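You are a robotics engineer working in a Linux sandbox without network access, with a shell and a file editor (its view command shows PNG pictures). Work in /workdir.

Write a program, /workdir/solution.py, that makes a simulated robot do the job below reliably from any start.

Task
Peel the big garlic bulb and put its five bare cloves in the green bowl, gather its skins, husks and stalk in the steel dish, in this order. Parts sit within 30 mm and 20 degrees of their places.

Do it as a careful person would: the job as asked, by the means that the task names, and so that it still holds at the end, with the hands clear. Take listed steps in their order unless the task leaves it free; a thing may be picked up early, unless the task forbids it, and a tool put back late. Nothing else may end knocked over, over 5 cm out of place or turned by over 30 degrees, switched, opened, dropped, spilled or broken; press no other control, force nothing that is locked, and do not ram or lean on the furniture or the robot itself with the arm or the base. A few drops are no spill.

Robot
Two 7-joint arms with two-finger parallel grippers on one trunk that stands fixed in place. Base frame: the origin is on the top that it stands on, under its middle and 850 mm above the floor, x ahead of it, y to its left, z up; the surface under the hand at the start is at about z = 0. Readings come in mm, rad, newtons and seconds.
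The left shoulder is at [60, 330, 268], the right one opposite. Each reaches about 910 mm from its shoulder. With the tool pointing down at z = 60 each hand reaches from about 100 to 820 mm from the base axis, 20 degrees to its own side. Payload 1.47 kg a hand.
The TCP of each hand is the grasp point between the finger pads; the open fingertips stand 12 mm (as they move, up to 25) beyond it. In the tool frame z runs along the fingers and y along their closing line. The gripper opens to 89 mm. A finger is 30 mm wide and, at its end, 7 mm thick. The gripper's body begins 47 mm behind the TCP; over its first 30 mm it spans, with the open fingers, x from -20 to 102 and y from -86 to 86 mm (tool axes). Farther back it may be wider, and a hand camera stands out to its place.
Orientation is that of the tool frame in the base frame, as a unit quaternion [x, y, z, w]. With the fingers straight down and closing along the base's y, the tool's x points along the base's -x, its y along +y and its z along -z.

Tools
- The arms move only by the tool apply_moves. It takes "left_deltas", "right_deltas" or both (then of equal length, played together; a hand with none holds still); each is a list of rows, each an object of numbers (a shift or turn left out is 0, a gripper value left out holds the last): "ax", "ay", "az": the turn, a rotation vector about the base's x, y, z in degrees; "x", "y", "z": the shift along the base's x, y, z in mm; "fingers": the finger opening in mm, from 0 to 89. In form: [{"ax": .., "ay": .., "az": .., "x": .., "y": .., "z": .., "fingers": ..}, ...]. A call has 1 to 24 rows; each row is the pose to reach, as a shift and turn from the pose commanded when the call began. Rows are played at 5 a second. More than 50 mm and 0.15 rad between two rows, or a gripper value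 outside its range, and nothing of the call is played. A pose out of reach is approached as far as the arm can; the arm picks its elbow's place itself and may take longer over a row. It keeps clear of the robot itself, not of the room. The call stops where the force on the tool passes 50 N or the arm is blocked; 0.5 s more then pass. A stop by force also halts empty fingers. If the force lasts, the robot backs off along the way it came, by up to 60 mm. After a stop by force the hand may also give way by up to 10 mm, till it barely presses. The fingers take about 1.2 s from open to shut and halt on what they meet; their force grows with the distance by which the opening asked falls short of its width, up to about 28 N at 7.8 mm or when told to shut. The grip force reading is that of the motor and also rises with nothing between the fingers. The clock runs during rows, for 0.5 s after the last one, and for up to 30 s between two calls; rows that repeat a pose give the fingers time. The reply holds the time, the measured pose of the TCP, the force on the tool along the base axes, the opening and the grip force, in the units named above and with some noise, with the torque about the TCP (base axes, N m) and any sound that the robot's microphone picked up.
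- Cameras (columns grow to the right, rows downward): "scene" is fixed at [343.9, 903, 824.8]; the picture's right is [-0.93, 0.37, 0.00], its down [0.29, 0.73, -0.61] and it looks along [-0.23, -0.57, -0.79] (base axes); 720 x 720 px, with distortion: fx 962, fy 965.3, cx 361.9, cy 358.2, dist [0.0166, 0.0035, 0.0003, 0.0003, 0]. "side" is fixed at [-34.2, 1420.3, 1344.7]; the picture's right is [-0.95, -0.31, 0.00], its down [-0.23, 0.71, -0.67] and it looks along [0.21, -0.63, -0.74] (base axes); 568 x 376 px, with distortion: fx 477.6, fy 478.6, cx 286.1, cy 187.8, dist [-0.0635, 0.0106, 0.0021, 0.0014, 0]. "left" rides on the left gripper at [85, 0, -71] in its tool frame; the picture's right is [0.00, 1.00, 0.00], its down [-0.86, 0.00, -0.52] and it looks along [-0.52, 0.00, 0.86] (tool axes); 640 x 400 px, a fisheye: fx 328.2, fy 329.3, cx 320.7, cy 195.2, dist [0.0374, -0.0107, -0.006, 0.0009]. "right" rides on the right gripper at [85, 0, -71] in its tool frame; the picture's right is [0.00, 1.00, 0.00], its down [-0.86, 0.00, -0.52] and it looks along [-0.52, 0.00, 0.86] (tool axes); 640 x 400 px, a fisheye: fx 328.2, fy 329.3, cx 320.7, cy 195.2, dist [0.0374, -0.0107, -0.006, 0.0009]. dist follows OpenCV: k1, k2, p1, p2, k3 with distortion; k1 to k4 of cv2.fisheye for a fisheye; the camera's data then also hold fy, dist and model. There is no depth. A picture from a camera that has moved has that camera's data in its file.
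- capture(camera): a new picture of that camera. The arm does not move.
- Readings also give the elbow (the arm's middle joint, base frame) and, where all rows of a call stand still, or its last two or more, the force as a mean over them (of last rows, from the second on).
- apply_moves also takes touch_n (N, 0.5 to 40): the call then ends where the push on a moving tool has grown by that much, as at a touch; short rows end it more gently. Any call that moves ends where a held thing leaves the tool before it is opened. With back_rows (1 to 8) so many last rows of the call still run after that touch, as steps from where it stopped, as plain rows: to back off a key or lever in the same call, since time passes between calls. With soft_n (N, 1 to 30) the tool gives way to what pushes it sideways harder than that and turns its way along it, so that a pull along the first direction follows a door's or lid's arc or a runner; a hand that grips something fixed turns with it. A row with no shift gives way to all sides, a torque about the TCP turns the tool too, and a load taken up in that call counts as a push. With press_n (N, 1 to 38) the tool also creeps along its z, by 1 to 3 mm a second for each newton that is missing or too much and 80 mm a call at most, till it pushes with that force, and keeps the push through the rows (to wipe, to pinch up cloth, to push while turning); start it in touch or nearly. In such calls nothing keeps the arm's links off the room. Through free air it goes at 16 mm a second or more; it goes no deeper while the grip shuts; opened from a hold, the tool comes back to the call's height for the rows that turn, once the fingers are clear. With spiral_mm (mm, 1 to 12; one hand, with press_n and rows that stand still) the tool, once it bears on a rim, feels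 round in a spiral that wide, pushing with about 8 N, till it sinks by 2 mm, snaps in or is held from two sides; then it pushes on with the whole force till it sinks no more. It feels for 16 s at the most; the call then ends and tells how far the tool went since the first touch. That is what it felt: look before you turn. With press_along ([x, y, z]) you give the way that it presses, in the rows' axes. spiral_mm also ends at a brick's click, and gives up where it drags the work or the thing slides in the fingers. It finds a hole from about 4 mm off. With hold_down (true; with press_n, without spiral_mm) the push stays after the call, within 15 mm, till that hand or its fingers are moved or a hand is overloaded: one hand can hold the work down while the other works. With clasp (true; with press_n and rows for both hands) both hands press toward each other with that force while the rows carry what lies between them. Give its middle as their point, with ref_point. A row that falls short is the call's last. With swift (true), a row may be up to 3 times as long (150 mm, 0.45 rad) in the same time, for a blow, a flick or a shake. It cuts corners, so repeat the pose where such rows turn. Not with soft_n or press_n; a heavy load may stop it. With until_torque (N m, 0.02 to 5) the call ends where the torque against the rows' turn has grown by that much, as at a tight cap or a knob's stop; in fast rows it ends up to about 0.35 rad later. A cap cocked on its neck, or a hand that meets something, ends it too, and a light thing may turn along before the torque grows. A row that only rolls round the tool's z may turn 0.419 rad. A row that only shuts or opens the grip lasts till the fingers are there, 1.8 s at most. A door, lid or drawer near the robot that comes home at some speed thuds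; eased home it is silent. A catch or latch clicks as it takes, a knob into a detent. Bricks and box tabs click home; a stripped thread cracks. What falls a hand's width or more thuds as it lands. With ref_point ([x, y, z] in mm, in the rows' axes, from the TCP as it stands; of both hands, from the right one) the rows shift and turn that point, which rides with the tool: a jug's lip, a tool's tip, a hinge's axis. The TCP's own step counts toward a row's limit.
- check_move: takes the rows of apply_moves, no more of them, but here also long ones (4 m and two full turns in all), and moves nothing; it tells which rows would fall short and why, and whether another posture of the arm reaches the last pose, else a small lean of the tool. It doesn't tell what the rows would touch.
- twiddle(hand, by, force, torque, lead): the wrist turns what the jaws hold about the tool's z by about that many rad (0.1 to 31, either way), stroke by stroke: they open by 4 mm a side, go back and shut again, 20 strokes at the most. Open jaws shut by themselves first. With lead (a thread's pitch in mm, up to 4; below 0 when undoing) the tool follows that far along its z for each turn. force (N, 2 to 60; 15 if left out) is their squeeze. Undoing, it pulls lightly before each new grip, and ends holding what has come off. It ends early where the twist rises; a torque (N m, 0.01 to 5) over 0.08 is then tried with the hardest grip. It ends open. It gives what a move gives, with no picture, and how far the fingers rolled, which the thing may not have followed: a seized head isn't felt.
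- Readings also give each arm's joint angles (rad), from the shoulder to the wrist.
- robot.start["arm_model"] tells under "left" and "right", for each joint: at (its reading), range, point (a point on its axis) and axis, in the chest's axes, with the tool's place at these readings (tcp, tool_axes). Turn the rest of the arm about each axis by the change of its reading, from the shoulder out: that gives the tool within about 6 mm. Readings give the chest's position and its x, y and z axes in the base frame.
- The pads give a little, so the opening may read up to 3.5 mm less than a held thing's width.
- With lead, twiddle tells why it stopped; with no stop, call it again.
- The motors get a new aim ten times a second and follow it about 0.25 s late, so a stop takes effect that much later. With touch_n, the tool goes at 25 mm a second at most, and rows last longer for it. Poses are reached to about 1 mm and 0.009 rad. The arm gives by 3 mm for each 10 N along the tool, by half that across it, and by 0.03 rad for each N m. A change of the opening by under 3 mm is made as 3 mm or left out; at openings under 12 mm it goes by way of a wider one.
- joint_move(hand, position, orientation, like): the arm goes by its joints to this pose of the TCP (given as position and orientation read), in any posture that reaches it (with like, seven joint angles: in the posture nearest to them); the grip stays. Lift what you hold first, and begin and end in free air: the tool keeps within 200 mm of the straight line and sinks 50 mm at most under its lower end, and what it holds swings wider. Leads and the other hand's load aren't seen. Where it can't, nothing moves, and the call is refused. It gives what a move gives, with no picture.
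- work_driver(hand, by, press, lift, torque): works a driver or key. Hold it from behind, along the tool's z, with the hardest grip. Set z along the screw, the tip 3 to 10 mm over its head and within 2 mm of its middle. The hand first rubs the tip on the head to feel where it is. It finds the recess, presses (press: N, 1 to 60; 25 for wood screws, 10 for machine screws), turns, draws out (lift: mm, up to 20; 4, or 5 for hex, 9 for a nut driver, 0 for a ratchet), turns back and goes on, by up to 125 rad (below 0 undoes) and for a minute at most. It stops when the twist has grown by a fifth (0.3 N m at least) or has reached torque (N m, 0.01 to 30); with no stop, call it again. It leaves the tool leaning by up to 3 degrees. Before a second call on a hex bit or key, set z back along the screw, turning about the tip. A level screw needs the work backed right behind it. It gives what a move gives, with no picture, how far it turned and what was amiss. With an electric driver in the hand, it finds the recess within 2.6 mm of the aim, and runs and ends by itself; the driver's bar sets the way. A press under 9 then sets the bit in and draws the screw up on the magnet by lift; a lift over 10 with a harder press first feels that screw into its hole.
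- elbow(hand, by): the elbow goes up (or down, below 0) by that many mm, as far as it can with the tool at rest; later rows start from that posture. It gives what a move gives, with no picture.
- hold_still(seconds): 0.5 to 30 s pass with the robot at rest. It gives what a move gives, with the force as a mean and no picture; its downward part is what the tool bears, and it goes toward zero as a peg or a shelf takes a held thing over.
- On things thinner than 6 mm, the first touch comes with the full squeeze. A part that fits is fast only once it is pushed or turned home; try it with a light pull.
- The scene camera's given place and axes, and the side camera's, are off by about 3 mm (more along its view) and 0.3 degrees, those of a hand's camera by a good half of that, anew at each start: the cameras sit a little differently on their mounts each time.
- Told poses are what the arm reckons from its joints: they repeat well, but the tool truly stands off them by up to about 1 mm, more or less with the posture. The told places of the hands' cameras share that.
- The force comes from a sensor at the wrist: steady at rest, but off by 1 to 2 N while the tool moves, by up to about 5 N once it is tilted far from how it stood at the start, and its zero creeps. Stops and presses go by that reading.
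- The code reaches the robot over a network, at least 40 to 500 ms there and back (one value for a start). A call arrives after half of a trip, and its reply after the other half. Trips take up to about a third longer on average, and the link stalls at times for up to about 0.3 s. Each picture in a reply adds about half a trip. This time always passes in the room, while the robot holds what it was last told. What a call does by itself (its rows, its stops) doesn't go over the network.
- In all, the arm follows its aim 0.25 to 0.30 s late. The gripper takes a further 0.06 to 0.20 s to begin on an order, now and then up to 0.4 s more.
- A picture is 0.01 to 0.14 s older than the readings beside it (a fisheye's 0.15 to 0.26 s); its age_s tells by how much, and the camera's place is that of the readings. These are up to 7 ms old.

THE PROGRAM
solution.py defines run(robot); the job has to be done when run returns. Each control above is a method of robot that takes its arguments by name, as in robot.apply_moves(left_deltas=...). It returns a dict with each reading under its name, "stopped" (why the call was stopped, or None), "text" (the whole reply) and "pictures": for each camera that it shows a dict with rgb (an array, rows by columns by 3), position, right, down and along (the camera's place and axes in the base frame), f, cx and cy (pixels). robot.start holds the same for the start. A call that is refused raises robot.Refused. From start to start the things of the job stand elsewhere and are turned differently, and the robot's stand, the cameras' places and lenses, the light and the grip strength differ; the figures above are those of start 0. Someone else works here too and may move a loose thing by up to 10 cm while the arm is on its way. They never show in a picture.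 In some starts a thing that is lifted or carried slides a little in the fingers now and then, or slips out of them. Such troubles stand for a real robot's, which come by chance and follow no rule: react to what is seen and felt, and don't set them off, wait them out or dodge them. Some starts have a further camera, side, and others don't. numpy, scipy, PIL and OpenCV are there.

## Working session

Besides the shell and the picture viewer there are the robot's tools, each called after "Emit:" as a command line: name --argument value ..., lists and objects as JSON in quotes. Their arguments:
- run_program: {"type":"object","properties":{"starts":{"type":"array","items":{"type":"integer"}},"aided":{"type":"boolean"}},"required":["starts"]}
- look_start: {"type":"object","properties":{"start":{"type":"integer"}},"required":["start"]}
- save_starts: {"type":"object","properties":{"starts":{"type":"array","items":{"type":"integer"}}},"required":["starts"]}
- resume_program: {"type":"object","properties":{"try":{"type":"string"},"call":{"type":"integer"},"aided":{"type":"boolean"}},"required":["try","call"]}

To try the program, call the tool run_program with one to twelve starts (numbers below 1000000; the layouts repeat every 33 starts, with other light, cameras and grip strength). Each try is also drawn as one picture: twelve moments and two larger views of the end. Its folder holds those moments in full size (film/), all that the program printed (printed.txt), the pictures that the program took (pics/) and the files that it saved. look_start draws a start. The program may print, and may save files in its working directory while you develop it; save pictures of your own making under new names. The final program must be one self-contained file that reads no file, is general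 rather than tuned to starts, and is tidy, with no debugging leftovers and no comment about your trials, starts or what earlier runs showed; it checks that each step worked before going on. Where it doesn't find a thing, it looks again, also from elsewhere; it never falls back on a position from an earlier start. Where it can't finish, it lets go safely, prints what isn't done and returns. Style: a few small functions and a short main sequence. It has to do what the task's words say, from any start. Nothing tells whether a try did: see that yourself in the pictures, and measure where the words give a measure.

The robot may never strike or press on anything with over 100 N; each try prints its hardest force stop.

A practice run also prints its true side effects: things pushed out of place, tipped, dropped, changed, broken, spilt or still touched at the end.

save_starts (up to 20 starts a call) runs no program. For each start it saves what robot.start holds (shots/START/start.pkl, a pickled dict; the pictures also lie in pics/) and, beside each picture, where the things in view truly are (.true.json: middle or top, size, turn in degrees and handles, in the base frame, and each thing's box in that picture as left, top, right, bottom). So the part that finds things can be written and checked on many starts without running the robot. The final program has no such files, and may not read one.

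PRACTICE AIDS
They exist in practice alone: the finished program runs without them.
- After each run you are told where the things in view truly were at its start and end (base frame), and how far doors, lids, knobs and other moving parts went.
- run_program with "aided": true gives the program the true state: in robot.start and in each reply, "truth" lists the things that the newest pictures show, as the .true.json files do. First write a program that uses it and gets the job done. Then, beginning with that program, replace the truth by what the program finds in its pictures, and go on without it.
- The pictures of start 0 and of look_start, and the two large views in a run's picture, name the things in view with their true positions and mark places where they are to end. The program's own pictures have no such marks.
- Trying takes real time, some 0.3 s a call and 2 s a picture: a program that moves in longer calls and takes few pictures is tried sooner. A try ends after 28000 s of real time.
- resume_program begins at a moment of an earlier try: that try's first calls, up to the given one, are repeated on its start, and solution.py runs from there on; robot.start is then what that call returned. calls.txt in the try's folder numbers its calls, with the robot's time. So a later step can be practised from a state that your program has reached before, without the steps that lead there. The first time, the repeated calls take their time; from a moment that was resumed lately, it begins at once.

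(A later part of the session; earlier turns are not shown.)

```bash
cd /workdir; cat > dev/tab.py <<'E'
import pickle,numpy as np,json,glob,sys
for i in list(range(36))+[66,67]:
    s=pickle.load(open(f'shots/{i}/start.pkl','rb'))
    T={}
    for f in glob.glob(f'shots/{i}/pics/*.true.json'):
        for x in json.load(open(f))['things']: T[x['name']]=x
    g=lambda n:(T[n]['centre'][:2],T[n]['yaw']) if n in T else None
    oth=[n for n in T if 'garlic' not in n and n not in('bowl','steel dish')]
    print(i,'G',g('big garlic stalk'),'B',g('bowl'),'D',g('steel dish'),'L',np.round(s['left_position']),'R',np.round(s['right_position']),np.round(s['pictures']['scene']['position']),len(s['pictures']),oth, s['left_orientation'],s['right_orientation'])
E
python3 dev/tab.py; python3 dev/ls_starts.py 12 13 14 15 16 17 18 19 20 21 22 23 >/dev/null; cp out/a.png out/a1.png;  python3 dev/ls_starts.py 24 25 26 27 28 29 30 31 32 33 34 35 >/dev/null
```

```text
0 G ([183.0, 266.0], -82.0) B ([256.0, 72.0], -173.0) D ([185.0, 521.0], -138.0) L [451. 485. 273.] R [455.  84. 282.] [344. 903. 825.] 4 [] [0.0, 1.0, 0.0, 0.0] [0.0, 1.0, -0.001, 0.0]
1 G ([202.0, -166.0], -101.0) B ([272.0, -340.0], -83.0) D ([206.0, 88.0], -23.0) L [462. -11. 335.] R [ 371. -523.  317.] [ 342. -918.  651.] 4 [] [0.0, 1.0, 0.0, 0.0] [0.0, 1.0, 0.0, 0.001]
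2 G ([144.0, -60.0], 57.0) B ([65.0, 171.0], -107.0) D ([239.0, -269.0], 11.0) L [491.  -1. 350.] R [ 665. -330.  216.] [678. 601. 782.] 4 [] [0.0, 1.0, 0.0, 0.0] [0.0, 1.0, 0.0, 0.001]
3 G ([198.0, -204.0], -78.0) B ([384.0, -285.0], 54.0) D ([191.0, 60.0], -42.0) L [386. -65. 320.] R [ 436. -484.  364.] [ 415. -912. 1151.] 4 [] [0.0, 1.0, -0.001, 0.0] [0.0, 1.0, 0.0, 0.0]
4 G ([233.0, 13.0], 73.0) B ([265.0, 214.0], -145.0) D ([251.0, -204.0], 128.0) L [450. 199. 314.] R [ 374. -120.  361.] [ 609. -494.  760.] 4 [] [0.001, 1.0, 0.0, 0.0] [0.0, 1.0, 0.0, 0.0]
5 G ([179.0, -113.0], -91.0) B ([394.0, -206.0], -1.0) D ([238.0, 82.0], -112.0) L [462. -29. 346.] R [ 396. -460.  371.] [ 325. -734.  811.] 4 [] [0.0, 1.0, 0.0, 0.0] [0.0, 1.0, 0.0, 0.0]
6 G ([189.0, -136.0], -83.0) B ([447.0, -222.0], 137.0) D ([199.0, 77.0], 130.0) L [463.  29. 308.] R [ 424. -441.  266.] [305. 558. 766.] 4 [] [0.001, 1.0, -0.001, 0.001] [-0.001, 1.0, 0.0, -0.001]
7 G ([157.0, -27.0], -76.0) B ([285.0, -271.0], 165.0) D ([250.0, 228.0], 49.0) L [382.  84. 289.] R [ 413. -209.  284.] [154. 747. 689.] 4 [] [0.0, 1.0, 0.0, -0.001] [0.0, 1.0, 0.0, 0.0]
8 G ([200.0, 184.0], -95.0) B ([209.0, -46.0], 132.0) D ([241.0, 502.0], -116.0) L [412. 450. 272.] R [386.  62. 346.] [271. 949. 727.] 4 [] [0.0, 1.0, 0.0, 0.0] [0.0, 1.0, -0.001, 0.0]
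9 G ([229.0, -11.0], -78.0) B ([217.0, -211.0], -115.0) D ([254.0, 211.0], 60.0) L [372. 123. 316.] R [ 404. -226.  275.] [-208. -415.  784.] 4 [] [0.0, 1.0, 0.0, 0.0] [0.002, 1.0, 0.002, -0.001]
10 G ([218.0, -219.0], -121.0) B ([230.0, -452.0], 130.0) D ([217.0, 84.0], -79.0) L [386. -68. 306.] R [ 348. -538.  368.] [-785. -393.  931.] 4 [] [-0.001, 1.0, -0.001, 0.001] [0.0, 1.0, 0.002, 0.0]
11 G ([226.0, -128.0], -117.0) B ([252.0, -407.0], -21.0) D ([213.0, 92.0], -99.0) L [384. -76. 349.] R [ 365. -472.  360.] [303. 474. 812.] 4 [] [0.0, 1.0, 0.0, 0.0] [0.0, 1.0, 0.001, -0.001]
12 G ([204.0, -103.0], -86.0) B ([253.0, -304.0], -46.0) D ([186.0, 115.0], -58.0) L [462.  25. 313.] R [ 437. -481.  301.] [515. 596. 636.] 4 [] [0.001, 1.0, 0.0, 0.001] [-0.001, 1.0, -0.001, 0.001]
13 G ([137.0, -7.0], -98.0) B ([247.0, -265.0], 140.0) D ([244.0, 222.0], -118.0) L [370. 128. 356.] R [ 357. -160.  369.] [-310. -378.  894.] 4 [] [0.0, 1.0, -0.001, 0.0] [0.0, 1.0, 0.0, -0.001]
14 G ([166.0, 224.0], -90.0) B ([166.0, 16.0], -131.0) D ([247.0, 441.0], -159.0) L [430. 475. 264.] R [461.  31. 311.] [-854.  193.  786.] 4 [] [0.0, 1.0, 0.001, 0.0] [0.0, 1.0, 0.001, 0.0]
15 G ([169.0, -16.0], -73.0) B ([274.0, -206.0], -96.0) D ([234.0, 200.0], -108.0) L [432. 166. 295.] R [ 399. -234.  336.] [ -64. -465.  835.] 4 [] [0.001, 1.0, 0.0, 0.0] [0.0, 1.0, 0.0, 0.0]
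16 G ([173.0, 197.0], 57.0) B ([227.0, 394.0], 20.0) D ([191.0, -39.0], -96.0) L [414. 490. 262.] R [502.  13. 320.] [198. 826. 761.] 4 [] [-0.001, 1.0, 0.0, 0.001] [0.0, 1.0, 0.0, 0.001]
17 G ([231.0, 306.0], -91.0) B ([110.0, 150.0], 3.0) D ([236.0, 513.0], -27.0) L [186. 710. 280.] R [463.   1. 345.] [ 341. -235.  902.] 4 [] [0.0, 1.0, 0.0, 0.0] [0.001, 1.0, 0.001, 0.001]
18 G ([171.0, -32.0], -79.0) B ([431.0, -194.0], -60.0) D ([262.0, 194.0], -30.0) L [423. 188. 313.] R [ 362. -150.  315.] [242. 748. 726.] 4 [] [0.0, 1.0, 0.0, 0.0] [0.0, 1.0, 0.0, 0.0]
19 G ([222.0, 313.0], -96.0) B ([341.0, 126.0], -14.0) D ([118.0, 529.0], -118.0) L [186. 710. 304.] R [388.  47. 361.] [ 576. 1276.  857.] 4 [] [0.001, 1.0, -0.001, -0.001] [0.0, 1.0, 0.0, 0.0]
20 G ([207.0, -98.0], -101.0) B ([345.0, -323.0], 84.0) D ([201.0, 113.0], -137.0) L [463.   9. 302.] R [ 459. -415.  323.] [451. 647. 622.] 4 [] [0.001, 1.0, 0.0, 0.0] [0.0, 1.0, 0.001, -0.001]
21 G ([265.0, 31.0], 103.0) B ([268.0, 209.0], -93.0) D ([260.0, -183.0], 97.0) L [462. 193. 298.] R [ 372. -121.  336.] [ 677. -529.  595.] 4 [] [-0.001, 1.0, 0.0, 0.0] [0.0, 1.0, 0.0, 0.0]
22 G ([226.0, 191.0], -119.0) B ([191.0, -39.0], -167.0) D ([272.0, 490.0], -128.0) L [406. 501. 336.] R [384.  76. 350.] [-768.  322.  996.] 4 [] [0.0, 1.0, 0.0, 0.0] [0.0, 1.0, 0.0, -0.001]
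23 G ([233.0, 271.0], -66.0) B ([345.0, 100.0], 95.0) D ([112.0, 534.0], -54.0) L [366. 499. 371.] R [463.  19. 271.] [537. 951. 727.] 4 [] [0.0, 1.0, 0.0, 0.0] [0.0, 1.0, 0.0, 0.0]
24 G ([230.0, 105.0], 88.0) B ([296.0, 290.0], -18.0) D ([228.0, -170.0], 156.0) L [421. 317. 270.] R [463.   3. 344.] [ 875. -346.  600.] 4 [] [0.0, 1.0, -0.001, 0.0] [0.0, 1.0, 0.0, 0.0]
25 G ([235.0, -333.0], 56.0) B ([196.0, -142.0], 159.0) D ([243.0, -562.0], 157.0) L [388. -55. 340.] R [  69. -730.  294.] [ 321. -869.  897.] 4 [] [0.0, 1.0, 0.0, 0.0] [-0.001, 1.0, 0.001, 0.0]
26 G ([221.0, 191.0], -108.0) B ([207.0, -108.0], -146.0) D ([253.0, 428.0], -132.0) L [415. 488. 270.] R [391.  29. 300.] [ 445. -540.  755.] 4 [] [0.0, 1.0, -0.001, -0.001] [0.0, 1.0, 0.0, 0.0]
27 G ([181.0, -89.0], -118.0) B ([248.0, -284.0], 73.0) D ([250.0, 140.0], 118.0) L [462.  29. 322.] R [ 355. -298.  327.] [581. 466. 714.] 4 [] [0.0, 1.0, 0.0, 0.001] [0.002, 1.0, 0.001, 0.001]
28 G ([215.0, -109.0], -93.0) B ([418.0, -215.0], 68.0) D ([188.0, 121.0], -82.0) L [389.  42. 301.] R [ 354. -298.  335.] [-246. -482.  760.] 4 [] [0.0, 1.0, 0.0, 0.0] [0.004, 1.0, 0.002, 0.001]
29 G ([200.0, -116.0], -100.0) B ([266.0, -314.0], -107.0) D ([168.0, 89.0], -86.0) L [454. -92. 266.] R [ 437. -468.  295.] [ 288. -771.  807.] 4 [] [0.0, 1.0, 0.0, 0.0] [0.0, 1.0, 0.0, 0.0]
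30 G ([209.0, -94.0], 84.0) B ([194.0, 133.0], 101.0) D ([302.0, -310.0], -111.0) L [462. -18. 262.] R [ 461. -459.  287.] [469. 585. 674.] 4 [] [0.0, 1.0, 0.0, 0.0] [-0.001, 1.0, 0.0, 0.0]
31 G ([228.0, 268.0], -121.0) B ([223.0, 0.0], -45.0) D ([141.0, 585.0], 46.0) L [378. 517. 299.] R [385.  71. 313.] [ 97. 940. 865.] 4 [] [0.0, 1.0, 0.0, 0.0] [0.001, 1.0, 0.001, 0.0]
32 G ([242.0, -121.0], 92.0) B ([193.0, 137.0], 87.0) D ([268.0, -313.0], 102.0) L [463. -11. 325.] R [ 469. -441.  310.] [684. 825. 880.] 4 [] [0.0, 1.0, 0.0, 0.0] [-0.002, 1.0, 0.0, 0.0]
33 G ([182.0, 266.0], -82.0) B ([256.0, 72.0], -173.0) D ([185.0, 521.0], -138.0) L [420. 516. 292.] R [511.  16. 268.] [ 274. 1057.  649.] 4 [] [0.0, 1.0, 0.0, 0.0] [-0.001, 1.0, -0.001, 0.001]
34 G ([202.0, -166.0], -101.0) B ([272.0, -340.0], -83.0) D ([206.0, 88.0], -23.0) L [387. -61. 295.] R [ 408. -437.  262.] [ 232. -736.  772.] 4 [] [0.0, 1.0, 0.0, 0.0] [0.0, 1.0, 0.0, 0.0]
35 G ([144.0, -60.0], 57.0) B ([65.0, 171.0], -107.0) D ([239.0, -269.0], 11.0) L [462. -23. 317.] R [ 665. -330.  216.] [ 492. -590.  975.] 4 [] [0.0, 1.0, 0.0, 0.0] [0.001, 1.0, 0.0, 0.0]
66 G ([183.0, 266.0], -82.0) B ([256.0, 72.0], -173.0) D ([186.0, 521.0], -138.0) L [384. 514. 361.] R [385.  70. 327.] [122. 958. 745.] 4 [] [0.0, 1.0, 0.0, 0.001] [0.001, 1.0, 0.0, 0.0]
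67 G ([202.0, -166.0], -101.0) B ([272.0, -340.0], -83.0) D ([206.0, 88.0], -23.0) L [318. -49. 368.] R [ 375. -519.  363.] [569. 481. 729.] 4 [] [-0.001, 1.0, 0.0, 0.0] [0.001, 1.0, 0.001, 0.001]
```

View /workdir/out/a1.png

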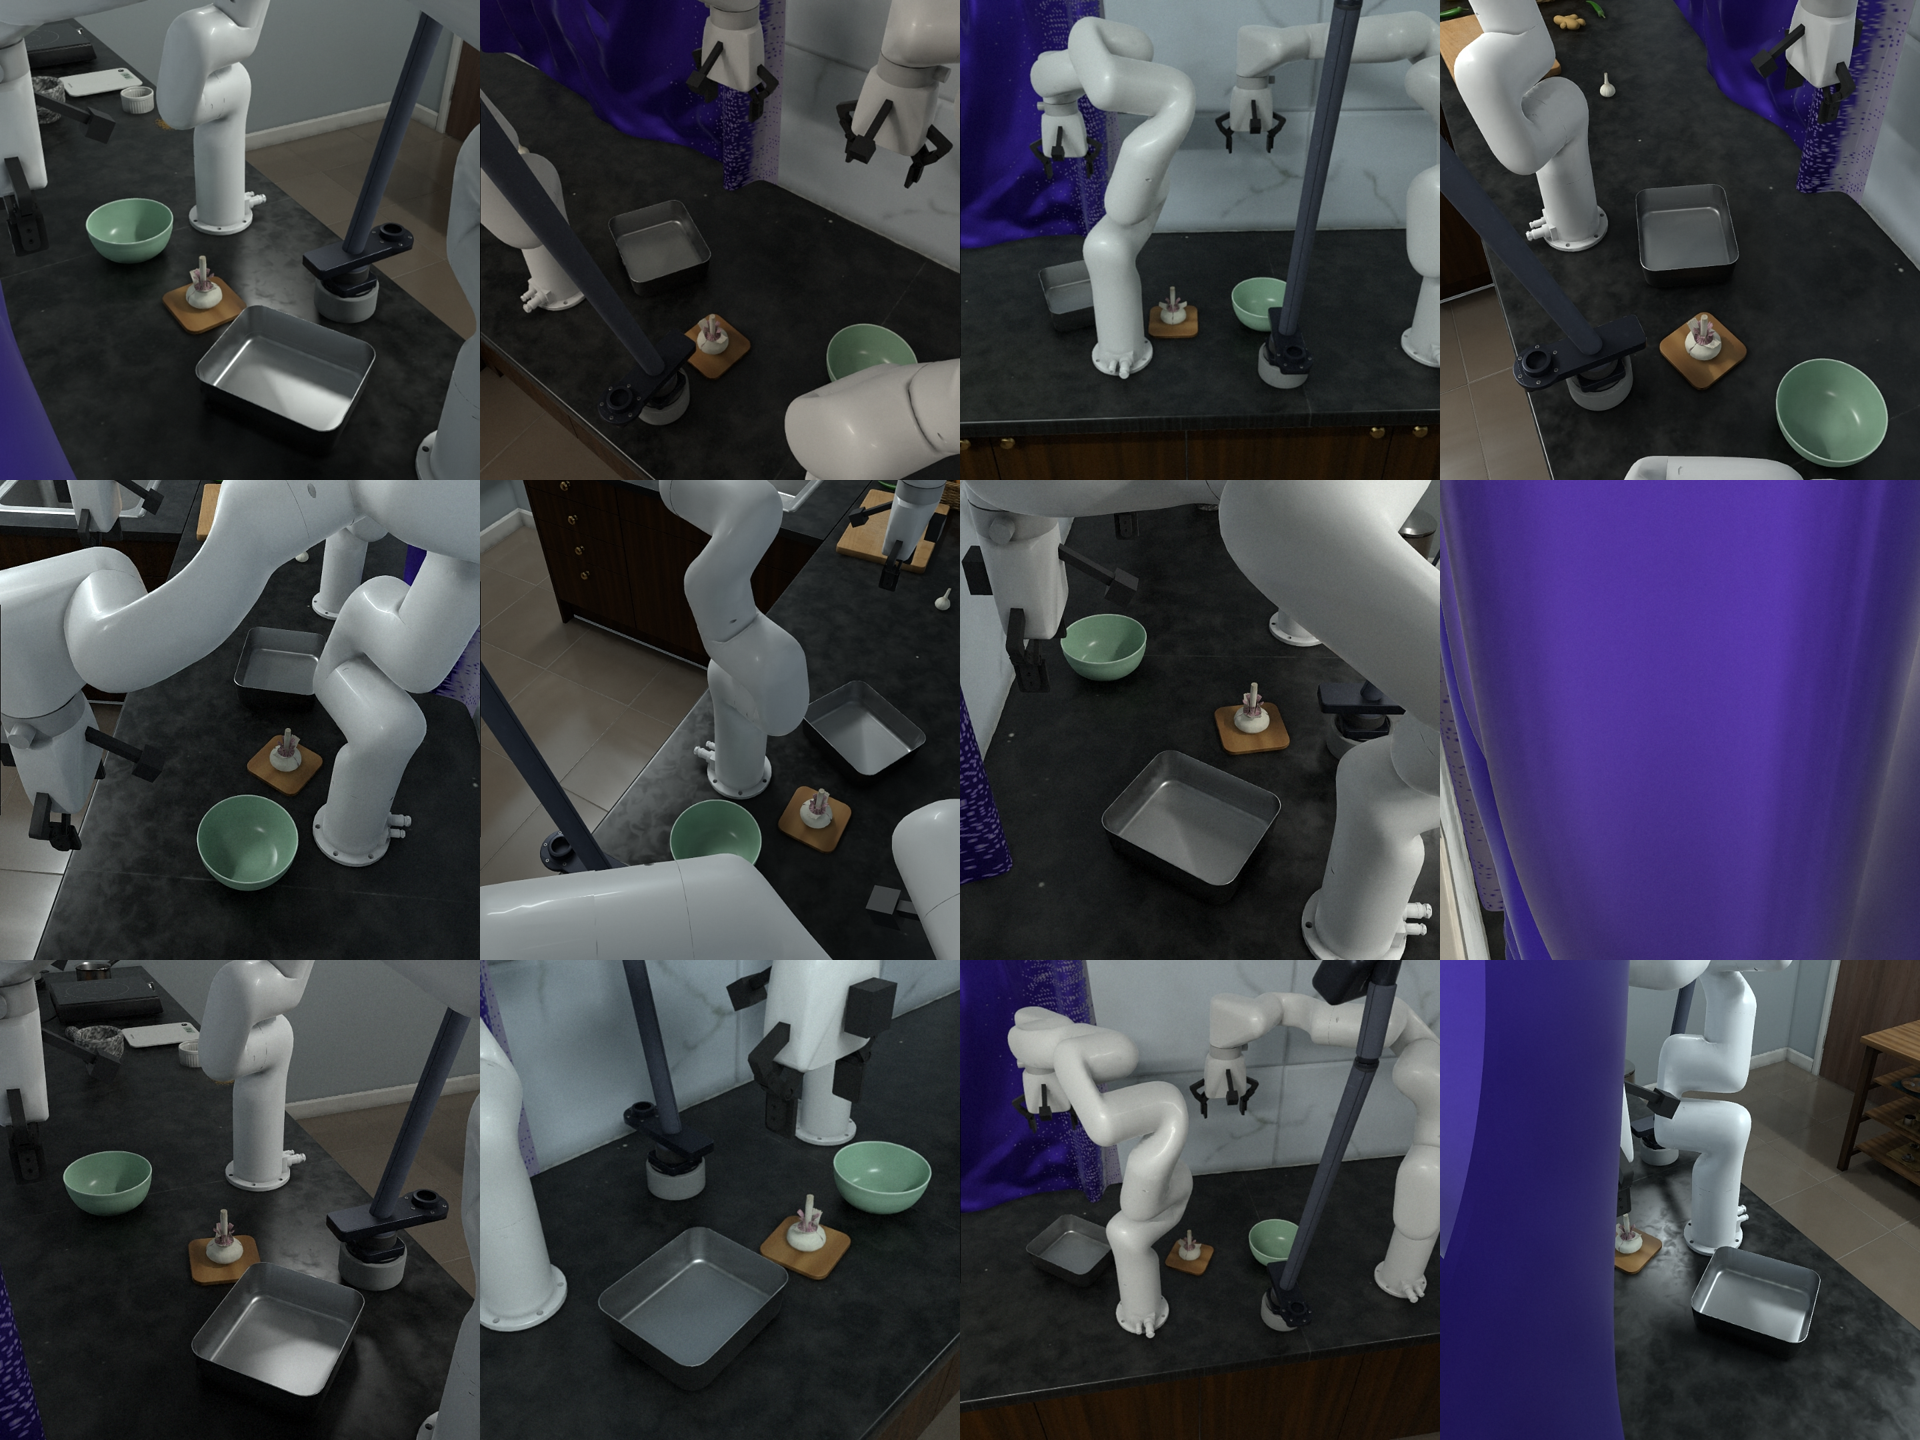

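View /workdir/out/a.png

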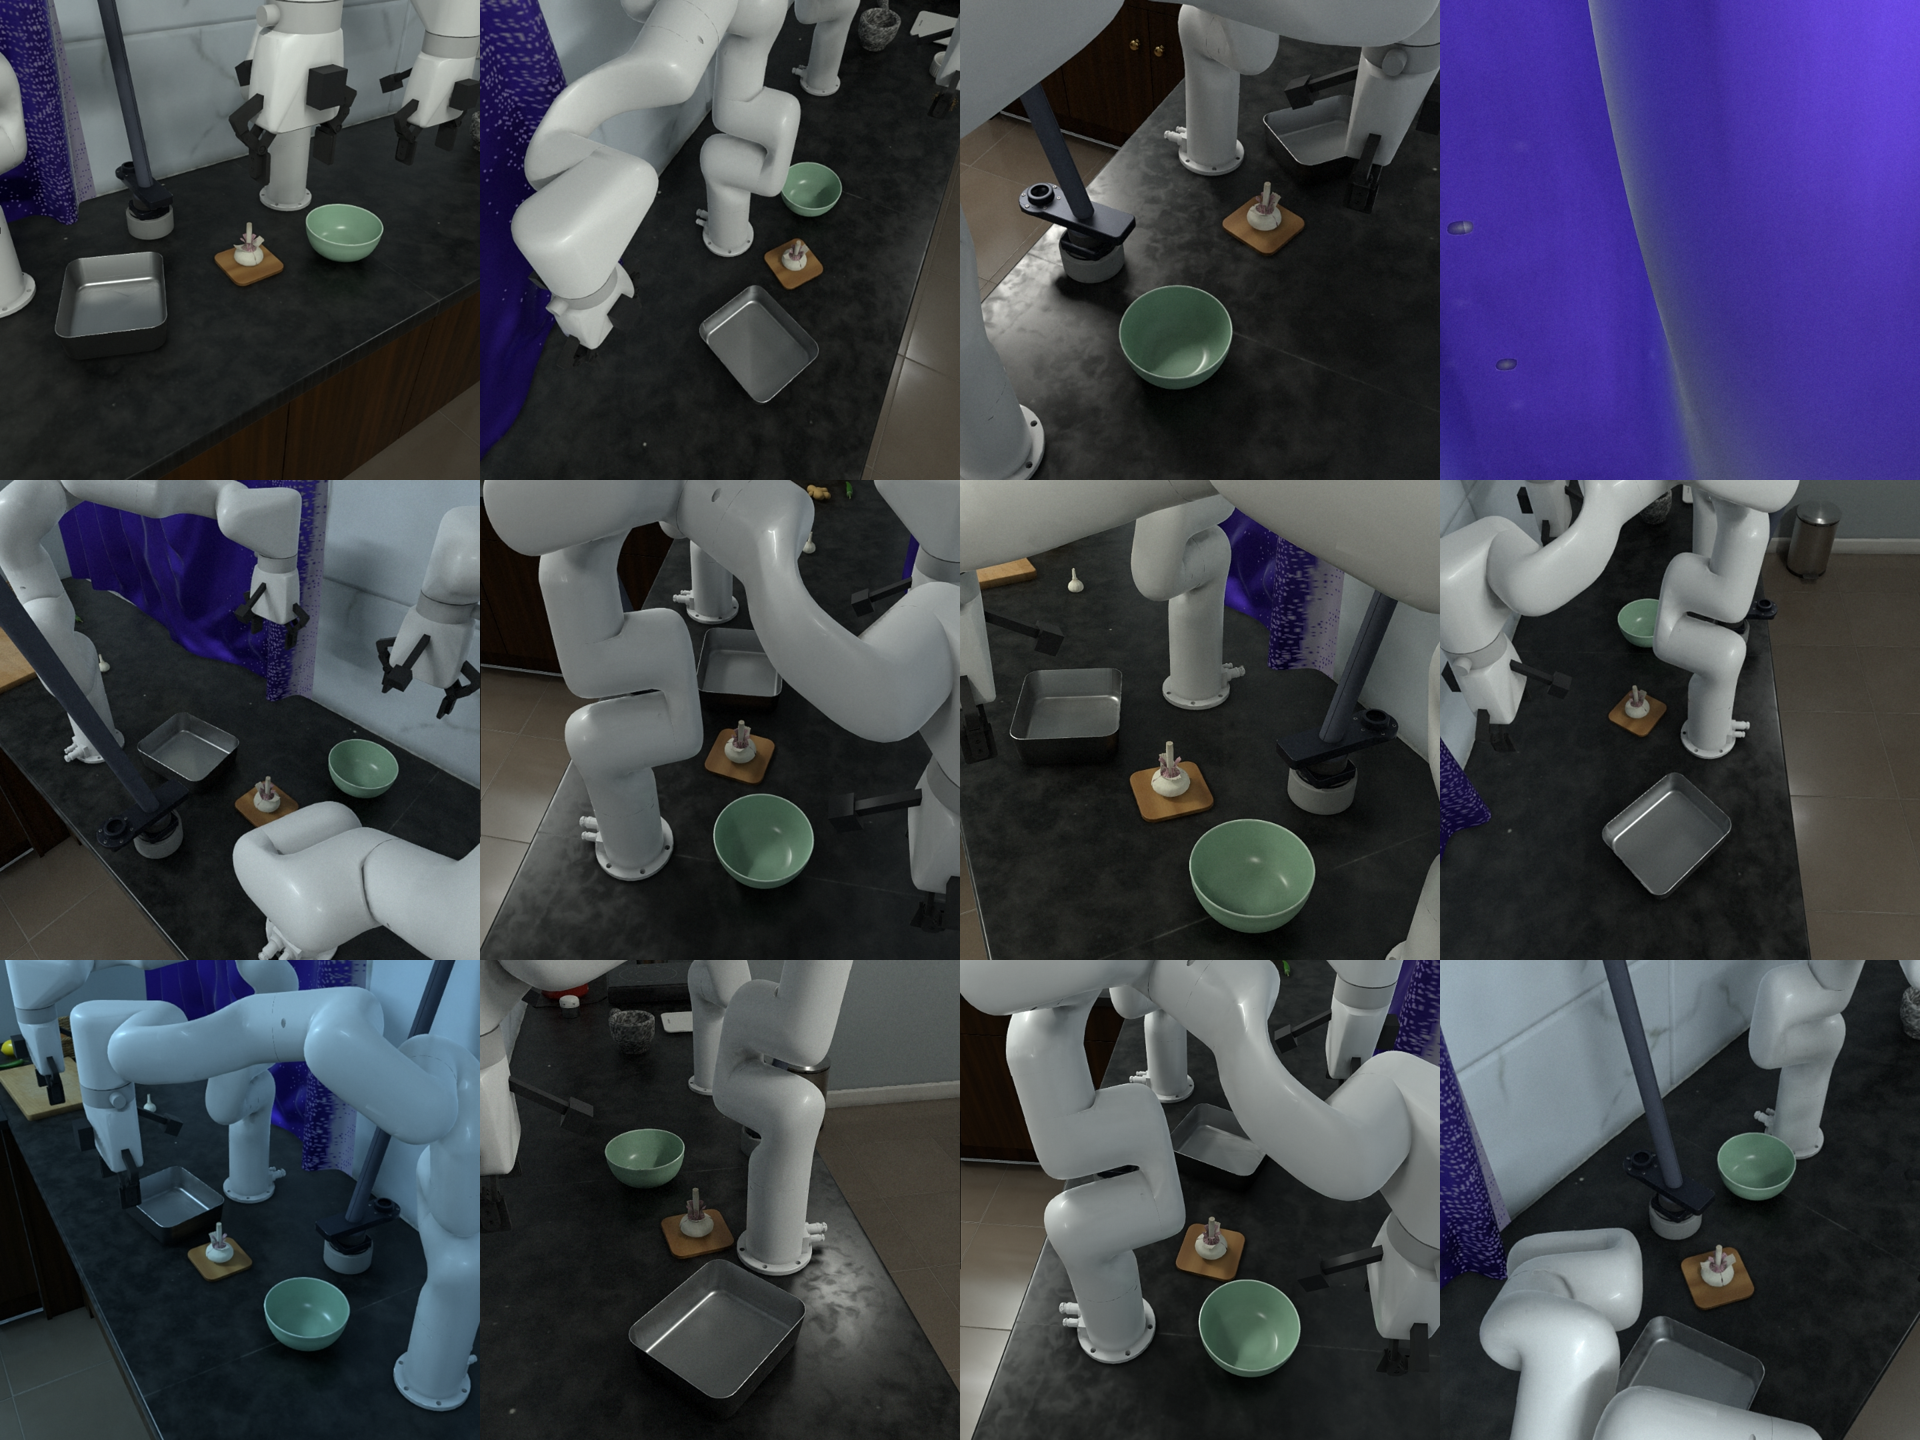

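```bash
cd /workdir; cat > dev/lib.py <<'E'
import numpy as np, cv2, json, time, os
from scipy.spatial.transform import Rotation as Rot

def unit(v):
    v=np.asarray(v,float); return v/np.linalg.norm(v)
def frame(z,y):
    z=unit(z); y=np.asarray(y,float); y=unit(y-z*(y@z)); return np.column_stack([np.cross(y,z),y,z])
def hdir(deg): return np.array([np.cos(np.radians(deg)),np.sin(np.radians(deg)),0.])
UP=np.array([0,0,1.])
def pose_dir(az,tilt,roll=0):
    """tool z points towards azimuth az, tilt deg from straight down; roll 0 = camera on the upper/outer side"""
    z=hdir(az)*np.sin(np.radians(tilt))-UP*np.cos(np.radians(tilt))
    x=hdir(az)*np.cos(np.radians(tilt))+UP*np.sin(np.radians(tilt))
    R=np.column_stack([x,np.cross(z,x),z])
    return R@Rot.from_euler('z',roll,degrees=True).as_matrix()
class Bot:
    def __init__(s,robot):
        s.r=robot; s.last=robot.start; s.cmd={}; s.truth={}
        s.note(robot.start)
        for h in('left','right'): s.cmd[h]=s.pose(h)
    def note(s,r):
        if 'left_position' in r: s.last=r
        if 'truth' in r: s.rawtruth=r['truth']
        return r
    def pose(s,h):
        return np.array(s.last[h+'_position'],float),Rot.from_quat(s.last[h+'_orientation']).as_matrix()
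    def brief(s,tag,h):
        r=s.last
        print(tag,h,'t',r['clock'],'p',r[h+'_position'],'F',r[h+'_contact_force'],'M',r[h+'_moment'],'gap',r[h+'_finger_gap'],'gf',r[h+'_finger_force'],'q',r[h+'_joint angles'],'stop',r['stopped'],flush=True)
    def move(s,h,p=None,R=None,g=None,step=45,rstep=0.14,hold=0,**kw):
        p0,R0=s.pose(h)
        p=p0 if p is None else np.asarray(p,float); R=R0 if R is None else R
        while True:
            p0,R0=s.pose(h)
            d=p-p0; w=Rot.from_matrix(R@R0.T).as_rotvec()
            n=max(1,int(np.ceil(max(np.linalg.norm(d)/step,np.linalg.norm(w)/rstep))))
            m=min(n,24-hold); rows=[]
            for i in range(1,m+1):
                a=i/n; row=dict(zip(('x','y','z','ax','ay','az'),map(float,np.r_[d*a,np.degrees(w)*a])))
                if g is not None: row['fingers']=float(g)
                rows.append(row)
            rows+=[rows[-1]]*hold
            r=s.note(s.r.apply_moves(**{h+'_deltas':rows},**kw))
            if m==n or r['stopped']: return r
    def grip(s,h,g,n=1):
        return s.note(s.r.apply_moves(**{h+'_deltas':[{'fingers':float(g)}]*n}))
    def jmove(s,h,p,R,like=None):
        kw={} if like is None else {'like':[float(x) for x in like]}
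        return s.note(s.r.joint_move(hand=h,position=[float(x) for x in p],orientation=[float(x) for x in Rot.from_matrix(R).as_quat()],**kw))
    def cap(s,c):
        return s.note(s.r.capture(camera=c))
    def show_truth(s,key='garlic'):
        t=s.rawtruth
        t=t['things'] if isinstance(t,dict) and 'things' in t else t
        for x in t:
            if key in x['name']: print('   ',{k:v for k,v in x.items() if k!='box'})
E
cat > dev/e1.py <<'E'
def run(robot):
    print(os.getcwd(), os.listdir('.'))
    b=Bot(robot)
    print(robot.start.keys())
    print(robot.start.get('truth'))
    G=np.array([229,-11,0.])
    t=time.time()
    r=b.move('right',G+[0,0,150],pose_dir(180,0))
    print(time.time()-t, r.keys(), list(r['pictures'])); print(r['text'])
    t=time.time(); r=b.cap('right'); print(time.time()-t, r.keys()); print(r['text'])
    b.show_truth()
    r=b.move('right',G+[0,0,112],pose_dir(180,0)); b.brief('top','right'); b.cap('right')
    r=b.move('right',G+[40,0,112],pose_dir(180,0)); b.brief('top','right'); b.cap('right')
    r=b.move('right',G+[0,-50,100],pose_dir(180,0)); b.brief('top','right');
    r=b.move('right',G+[0,-40,80],pose_dir(90,45,180) if 0 else pose_dir(130,30)); b.brief('side','right'); b.cap('right')
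    r=b.move('right',G+[0,-40,60],pose_dir(90,60)); b.brief('side','right'); b.cap('right')
    r=b.move('right',G+[0,-45,50],pose_dir(90,80)); b.brief('side','right'); b.cap('right')
    b.show_truth()
E
cat dev/lib.py dev/e1.py > solution.py
```

```text
(no output)
```

Emit:
run_program --starts '[9]' --aided true

```text
start 9: the program ran to its end; ended at 15 s after 13 calls; force stops 1, the hardest at 68 N; side effects: green bowl is still touched; picture: runs/004_start9/film.png
truly, at the start (base frame, mm): bowl middle [217.0, -211.0, 34.0], turned -115.0 degrees; steel dish middle [254.0, 211.0, 30.0], turned 60.0 degrees; purple garlic husk middle [239.0, -25.0, 38.0], turned -78.0 degrees; purple garlic husk middle [245.0, -8.0, 38.0], turned -78.0 degrees; purple garlic husk middle [233.0, 6.0, 38.0], turned -78.0 degrees; purple garlic husk middle [212.0, -2.0, 38.0], turned -78.0 degrees; purple garlic husk middle [217.0, -27.0, 38.0], turned -78.0 degrees; big garlic skin middle [232.0, -27.0, 32.0], turned -78.0 degrees; big garlic skin middle [226.0, 4.0, 32.0], turned -78.0 degrees; big garlic stalk middle [229.0, -11.0, 52.0], turned -78.0 degrees; little garlic board middle [229.0, -11.0, 4.0], turned -78.0 degrees
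truly, at the end (base frame, mm): bowl middle [200.0, -203.0, 45.0], turned -124.0 degrees; steel dish middle [254.0, 211.0, 30.0], turned 60.0 degrees; purple garlic husk middle [239.0, -25.0, 38.0], turned -79.0 degrees; purple garlic husk middle [245.0, -8.0, 38.0], turned -79.0 degrees; purple garlic husk middle [233.0, 6.0, 38.0], turned -79.0 degrees; purple garlic husk middle [212.0, -2.0, 38.0], turned -79.0 degrees; purple garlic husk middle [217.0, -27.0, 38.0], turned -79.0 degrees; big garlic skin middle [232.0, -27.0, 32.0], turned -79.0 degrees; big garlic skin middle [226.0, 4.0, 32.0], turned -79.0 degrees; big garlic stalk middle [229.0, -11.0, 52.0], turned -79.0 degrees; little garlic board middle [229.0, -11.0, 4.0], turned -78.0 degrees
10.0, 8.0], 'yaw': -78.0, 'tilt': 0, 'foot_top_z': [0.0, 8.0]}
top right t 5.1 p [228.3, -10.4, 111.8] F [0.4, 0.0, 0.4] M [0.0, 0.05, 0.0] gap 88.8 gf 0.0 q [1.374, -0.176, -0.291, 2.59, -0.077, 0.726, -2.0] stop None
top right t 6.5 p [269.3, -11.3, 112.1] F [0.2, -0.4, 0.1] M [0.05, 0.02, 0.01] gap 88.8 gf 0.0 q [1.332, -0.115, -0.347, 2.531, -0.049, 0.717, -2.114] stop None
top right t 8.0 p [229.4, -60.9, 100.0] F [0.4, 0.0, -0.3] M [0.02, 0.05, 0.0] gap 88.8 gf 0.1 q [1.346, -0.311, -0.356, 2.749, -0.169, 0.693, -2.007] stop None
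side right t 10.4 p [228.4, -50.9, 80.1] F [0.8, 0.5, -0.4] M [-0.06, 0.12, 0.06] gap 88.8 gf 0.0 q [1.431, -0.227, -0.661, 2.775, 0.686, 0.625, -2.066] stop None
side right t 12.9 p [229.7, -51.1, 60.6] F [0.5, 1.4, -2.0] M [0.19, 0.04, 0.05] gap 88.8 gf 0.0 q [1.642, -0.145, -1.077, 2.979, 2.033, 0.822, -2.978] stop None
side right t 14.7 p [238.8, -54.7, 62.7] F [0.0, 0.9, -1.1] M [0.2, 0.01, -0.01] gap 88.8 gf 0.0 q [1.644, 0.351, -1.175, 2.995, 2.063, 1.531, -2.988] stop stopped in row 3 (right hand): the force on the tool passed its limit at 68 N (the readings are from after the stop); the commanded pose is now the measured one
    {'name': 'purple garlic husk', 'centre': [239.0, -25.0, 38.0], 'size': [22.0, 29.0, 52.0], 'yaw': -79.0, 'tilt': 0, 'foot_top_z': [12.0, 64.0]}
    {'name': 'purple garlic husk', 'centre': [245.0, -8.0, 38.0], 'size': [30.0, 20.0, 52.0], 'yaw': -79.0, 'tilt': 0, 'foot_top_z': [12.0, 64.0]}
    {'name': 'purple garlic husk', 'centre': [233.0, 6.0, 38.0], 'size': [22.0, 29.0, 52.0], 'yaw': -79.0, 'tilt': 0, 'foot_top_z': [12.0, 64.0]}
    {'name': 'purple garlic husk', 'centre': [212.0, -2.0, 38.0], 'size': [25.0, 25.0, 52.0], 'yaw': -79.0, 'tilt': 0, 'foot_top_z': [12.0, 64.0]}
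    {'name': 'purple garlic husk', 'centre': [217.0, -27.0, 38.0], 'size': [25.0, 25.0, 52.0], 'yaw': -79.0, 'tilt': 0, 'foot_top_z': [12.0, 64.0]}
    {'name': 'big garlic skin', 'centre': [232.0, -27.0, 32.0], 'size': [31.0, 58.0, 44.0], 'yaw': -79.0, 'tilt': 0, 'foot_top_z': [10.0, 54.0]}
    {'name': 'big garlic skin', 'centre': [226.0, 4.0, 32.0], 'size': [31.0, 58.0, 44.0], 'yaw': -79.0, 'tilt': 0, 'foot_top_z': [10.0, 54.0]}
    {'name': 'big garlic stalk', 'centre': [229.0, -11.0, 52.0], 'size': [18.0, 18.0, 88.0], 'yaw': -79.0, 'tilt': 0, 'foot_top_z': [8.0, 96.0]}
    {'name': 'little garlic board', 'centre': [229.0, -11.0, 4.0], 'size': [110.0, 110.0, 8.0], 'yaw': -78.0, 'tilt': 0, 'foot_top_z': [0.0, 8.0]}
```

```bash
cd /workdir; ls -R runs/004_start9; cut -c1-600 runs/004_start9/printed.txt | head -70; cat runs/004_start9/calls.txt | cut -c1-200
```

```text
runs/004_start9:
calls.txt
film
film.png
pics
printed.txt
solution.py

runs/004_start9/film:
00_0s.png
01_0s.png
02_5s.png
03_5s.png
04_5s.png
05_5s.png
06_10s.png
07_10s.png
08_10s.png
09_10s.png
10_15s.png
11_15s.png

runs/004_start9/pics:
000_left.json
000_left.png
000_right.json
000_right.png
000_scene.json
000_scene.png
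000_side.json
000_side.png
002_right.json
002_right.png
005_right.json
005_right.png
007_right.json
007_right.png
011_right.json
011_right.png
013_right.json
013_right.png
015_right.json
015_right.png
/workdir/runs/004_start9 ['.link', 'solution.py', 'printed.txt', 'pics']
dict_keys(['stopped', 'text', 'clock', 'left_position', 'left_orientation', 'left_contact_force', 'left_moment', 'left_finger_gap', 'left_finger_force', 'left_joint angles', 'left_elbow', 'right_position', 'right_orientation', 'right_contact_force', 'right_moment', 'right_finger_gap', 'right_finger_force', 'right_joint angles', 'right_elbow', 'chest position', 'chest axes', 'truth', 'pictures', 'arm_model'])
[{'name': 'bowl', 'centre': [217.0, -211.0, 34.0], 'size': [152.0, 150.0, 68.0], 'yaw': -115.0, 'tilt': 0, 'foot_top_z': [0.0, 68.0]}, {'name': 'steel dish', 'centre': [254.0, 211.0, 30.0], 'size': [200.0, 170.0, 60.0], 'yaw': 60.0, 'tilt': 0, 'foot_top_z': [0.0, 60.0]}, {'name': 'purple garlic husk', 'centre': [239.0, -25.0, 38.0], 'size': [22.0, 29.0, 52.0], 'yaw': -78.0, 'tilt': 0, 'foot_top_z': [12.0, 64.0]}, {'name': 'purple garlic husk', 'centre': [245.0, -8.0, 38.0], 'size': [30.0, 20.0, 52.0], 'yaw': -78.0, 'tilt': 0, 'foot_top_z': [12.0, 64.0]}, {'name': 'purple garlic husk', 'centre'
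1.6687114238739014 dict_keys(['stopped', 'text', 'clock', 'left_position', 'left_orientation', 'left_contact_force', 'left_moment', 'left_finger_gap', 'left_finger_force', 'left_joint angles', 'left_elbow', 'right_position', 'right_orientation', 'right_contact_force', 'right_moment', 'right_finger_gap', 'right_finger_force', 'right_joint angles', 'right_elbow', "right joints allow a turn about the tool's z of", 'chest position', 'chest axes', 'truth', 'pictures']) []
clock: 3.0
left_position: [371.7, 122.8, 315.6]
left_orientation: [0.0, 1.0, 0.0, 0.0]
left_contact_force: [0.0, 0.2, 0.1]
left_moment: [-0.03, -0.01, 0.0]
left_finger_gap: 88.8
left_finger_force: 0.0
left_joint angles: [0.757, -0.36, -0.143, 2.145, -0.051, 1.354, -2.508]
left_elbow: [24.9, 372.9, 560.8]
right_position: [230.0, -11.3, 150.4]
right_orientation: [-0.001, 1.0, 0.001, 0.002]
right_contact_force: [0.1, -0.4, 0.2]
right_moment: [0.05, 0.01, -0.01]
right_finger_gap: 88.8
right_finger_force: 0.0
right_joint angles: [1.372, -0.267, -0.286, 2.548, -0.103, 0.852, -1.981]
right_elbow: [69.2, -361.0, 563.9]
right joints allow a turn about the tool's z of: [5.236, -1.745]
chest position: [0.0, 0.0, 268.2]
chest axes: [[1.0, 0.0, 0.0], [0.0, 1.0, 0.0], [0.0, 0.0, 1.0]]
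0.8514297008514404 dict_keys(['stopped', 'text', 'taken', 'truth', 'pictures'])
taken
    {'name': 'purple garlic husk', 'centre': [239.0, -25.0, 38.0], 'size': [22.0, 29.0, 52.0], 'yaw': -78.0, 'tilt': 0, 'foot_top_z': [12.0, 64.0]}
    {'name': 'purple garlic husk', 'centre': [245.0, -8.0, 38.0], 'size': [30.0, 20.0, 52.0], 'yaw': -78.0, 'tilt': 0, 'foot_top_z': [12.0, 64.0]}
    {'name': 'purple garlic husk', 'centre': [233.0, 6.0, 38.0], 'size': [22.0, 29.0, 52.0], 'yaw': -78.0, 'tilt': 0, 'foot_top_z': [12.0, 64.0]}
    {'name': 'purple garlic husk', 'centre': [212.0, -2.0, 38.0], 'size': [25.0, 25.0, 52.0], 'yaw': -78.0, 'tilt': 0, 'foot_top_z': [12.0, 64.0]}
    {'name': 'purple garlic husk', 'centre': [217.0, -27.0, 38.0], 'size': [25.0, 25.0, 52.0], 'yaw': -78.0, 'tilt': 0, 'foot_top_z': [12.0, 64.0]}
    {'name': 'big garlic skin', 'centre': [232.0, -27.0, 32.0], 'size': [31.0, 58.0, 44.0], 'yaw': -78.0, 'tilt': 0, 'foot_top_z': [10.0, 54.0]}
    {'name': 'big garlic skin', 'centre': [226.0, 4.0, 32.0], 'size': [31.0, 58.0, 44.0], 'yaw': -78.0, 'tilt': 0, 'foot_top_z': [10.0, 54.0]}
    {'name': 'big garlic stalk', 'centre': [229.0, -11.0, 52.0], 'size': [18.0, 18.0, 88.0], 'yaw': -78.0, 'tilt': 0, 'foot_top_z': [8.0, 96.0]}
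    {'name': 'little garlic board', 'centre': [229.0, -11.0, 4.0], 'size': [110.0, 110.0, 8.0], 'yaw': -78.0, 'tilt': 0, 'foot_top_z': [0.0, 8.0]}
top right t 5.1 p [228.3, -10.4, 111.8] F [0.4, 0.0, 0.4] M [0.0, 0.05, 0.0] gap 88.8 gf 0.0 q [1.374, -0.176, -0.291, 2.59, -0.077, 0.726, -2.0] stop None
top right t 6.5 p [269.3, -11.3, 112.1] F [0.2, -0.4, 0.1] M [0.05, 0.02, 0.01] gap 88.8 gf 0.0 q [1.332, -0.115, -0.347, 2.531, -0.049, 0.717, -2.114] stop None
top right t 8.0 p [229.4, -60.9, 100.0] F [0.4, 0.0, -0.3] M [0.02, 0.05, 0.0] gap 88.8 gf 0.1 q [1.346, -0.311, -0.356, 2.749, -0.169, 0.693, -2.007] stop None
side right t 10.4 p [228.4, -50.9, 80.1] F [0.8, 0.5, -0.4] M [-0.06, 0.12, 0.06] gap 88.8 gf 0.0 q [1.431, -0.227, -0.661, 2.775, 0.686, 0.625, -2.066] stop None
side right t 12.9 p [229.7, -51.1, 60.6] F [0.5, 1.4, -2.0] M [0.19, 0.04, 0.05] gap 88.8 gf 0.0 q [1.642, -0.145, -1.077, 2.979, 2.033, 0.822, -2.978] stop None
side right t 14.7 p [238.8, -54.7, 62.7] F [0.0, 0.9, -1.1] M [0.2, 0.01, -0.01] gap 88.8 gf 0.0 q [1.644, 0.351, -1.175, 2.995, 2.063, 1.531, -2.988] stop stopped in row 3 (right hand): the force on the tool passed its limit at 68 N (the readings are from after the stop); the commanded pose is now the measured one
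    {'name': 'purple garlic husk', 'centre': [239.0, -25.0, 38.0], 'size': [22.0, 29.0, 52.0], 'yaw': -79.0, 'tilt': 0, 'foot_top_z': [12.0, 64.0]}
    {'name': 'purple garlic husk', 'centre': [245.0, -8.0, 38.0], 'size': [30.0, 20.0, 52.0], 'yaw': -79.0, 'tilt': 0, 'foot_top_z': [12.0, 64.0]}
    {'name': 'purple garlic husk', 'centre': [233.0, 6.0, 38.0], 'size': [22.0, 29.0, 52.0], 'yaw': -79.0, 'tilt': 0, 'foot_top_z': [12.0, 64.0]}
    {'name': 'purple garlic husk', 'centre': [212.0, -2.0, 38.0], 'size': [25.0, 25.0, 52.0], 'yaw': -79.0, 'tilt': 0, 'foot_top_z': [12.0, 64.0]}
    {'name': 'purple garlic husk', 'centre': [217.0, -27.0, 38.0], 'size': [25.0, 25.0, 52.0], 'yaw': -79.0, 'tilt': 0, 'foot_top_z': [12.0, 64.0]}
    {'name': 'big garlic skin', 'centre': [232.0, -27.0, 32.0], 'size': [31.0, 58.0, 44.0], 'yaw': -79.0, 'tilt': 0, 'foot_top_z': [10.0, 54.0]}
    {'name': 'big garlic skin', 'centre': [226.0, 4.0, 32.0], 'size': [31.0, 58.0, 44.0], 'yaw': -79.0, 'tilt': 0, 'foot_top_z': [10.0, 54.0]}
    {'name': 'big garlic stalk', 'centre': [229.0, -11.0, 52.0], 'size': [18.0, 18.0, 88.0], 'yaw': -79.0, 'tilt': 0, 'foot_top_z': [8.0, 96.0]}
    {'name': 'little garlic board', 'centre': [229.0, -11.0, 4.0], 'size': [110.0, 110.0, 8.0], 'yaw': -78.0, 'tilt': 0, 'foot_top_z': [0.0, 8.0]}
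1 3.0 s apply_moves
2 3.2 s capture
3 5.1 s apply_moves
4 5.4 s capture
5 6.5 s apply_moves
6 6.7 s capture
7 8.0 s apply_moves
8 10.4 s apply_moves
9 10.6 s capture
10 12.9 s apply_moves
11 13.2 s capture
12 14.7 s apply_moves
13 14.9 s capture
```

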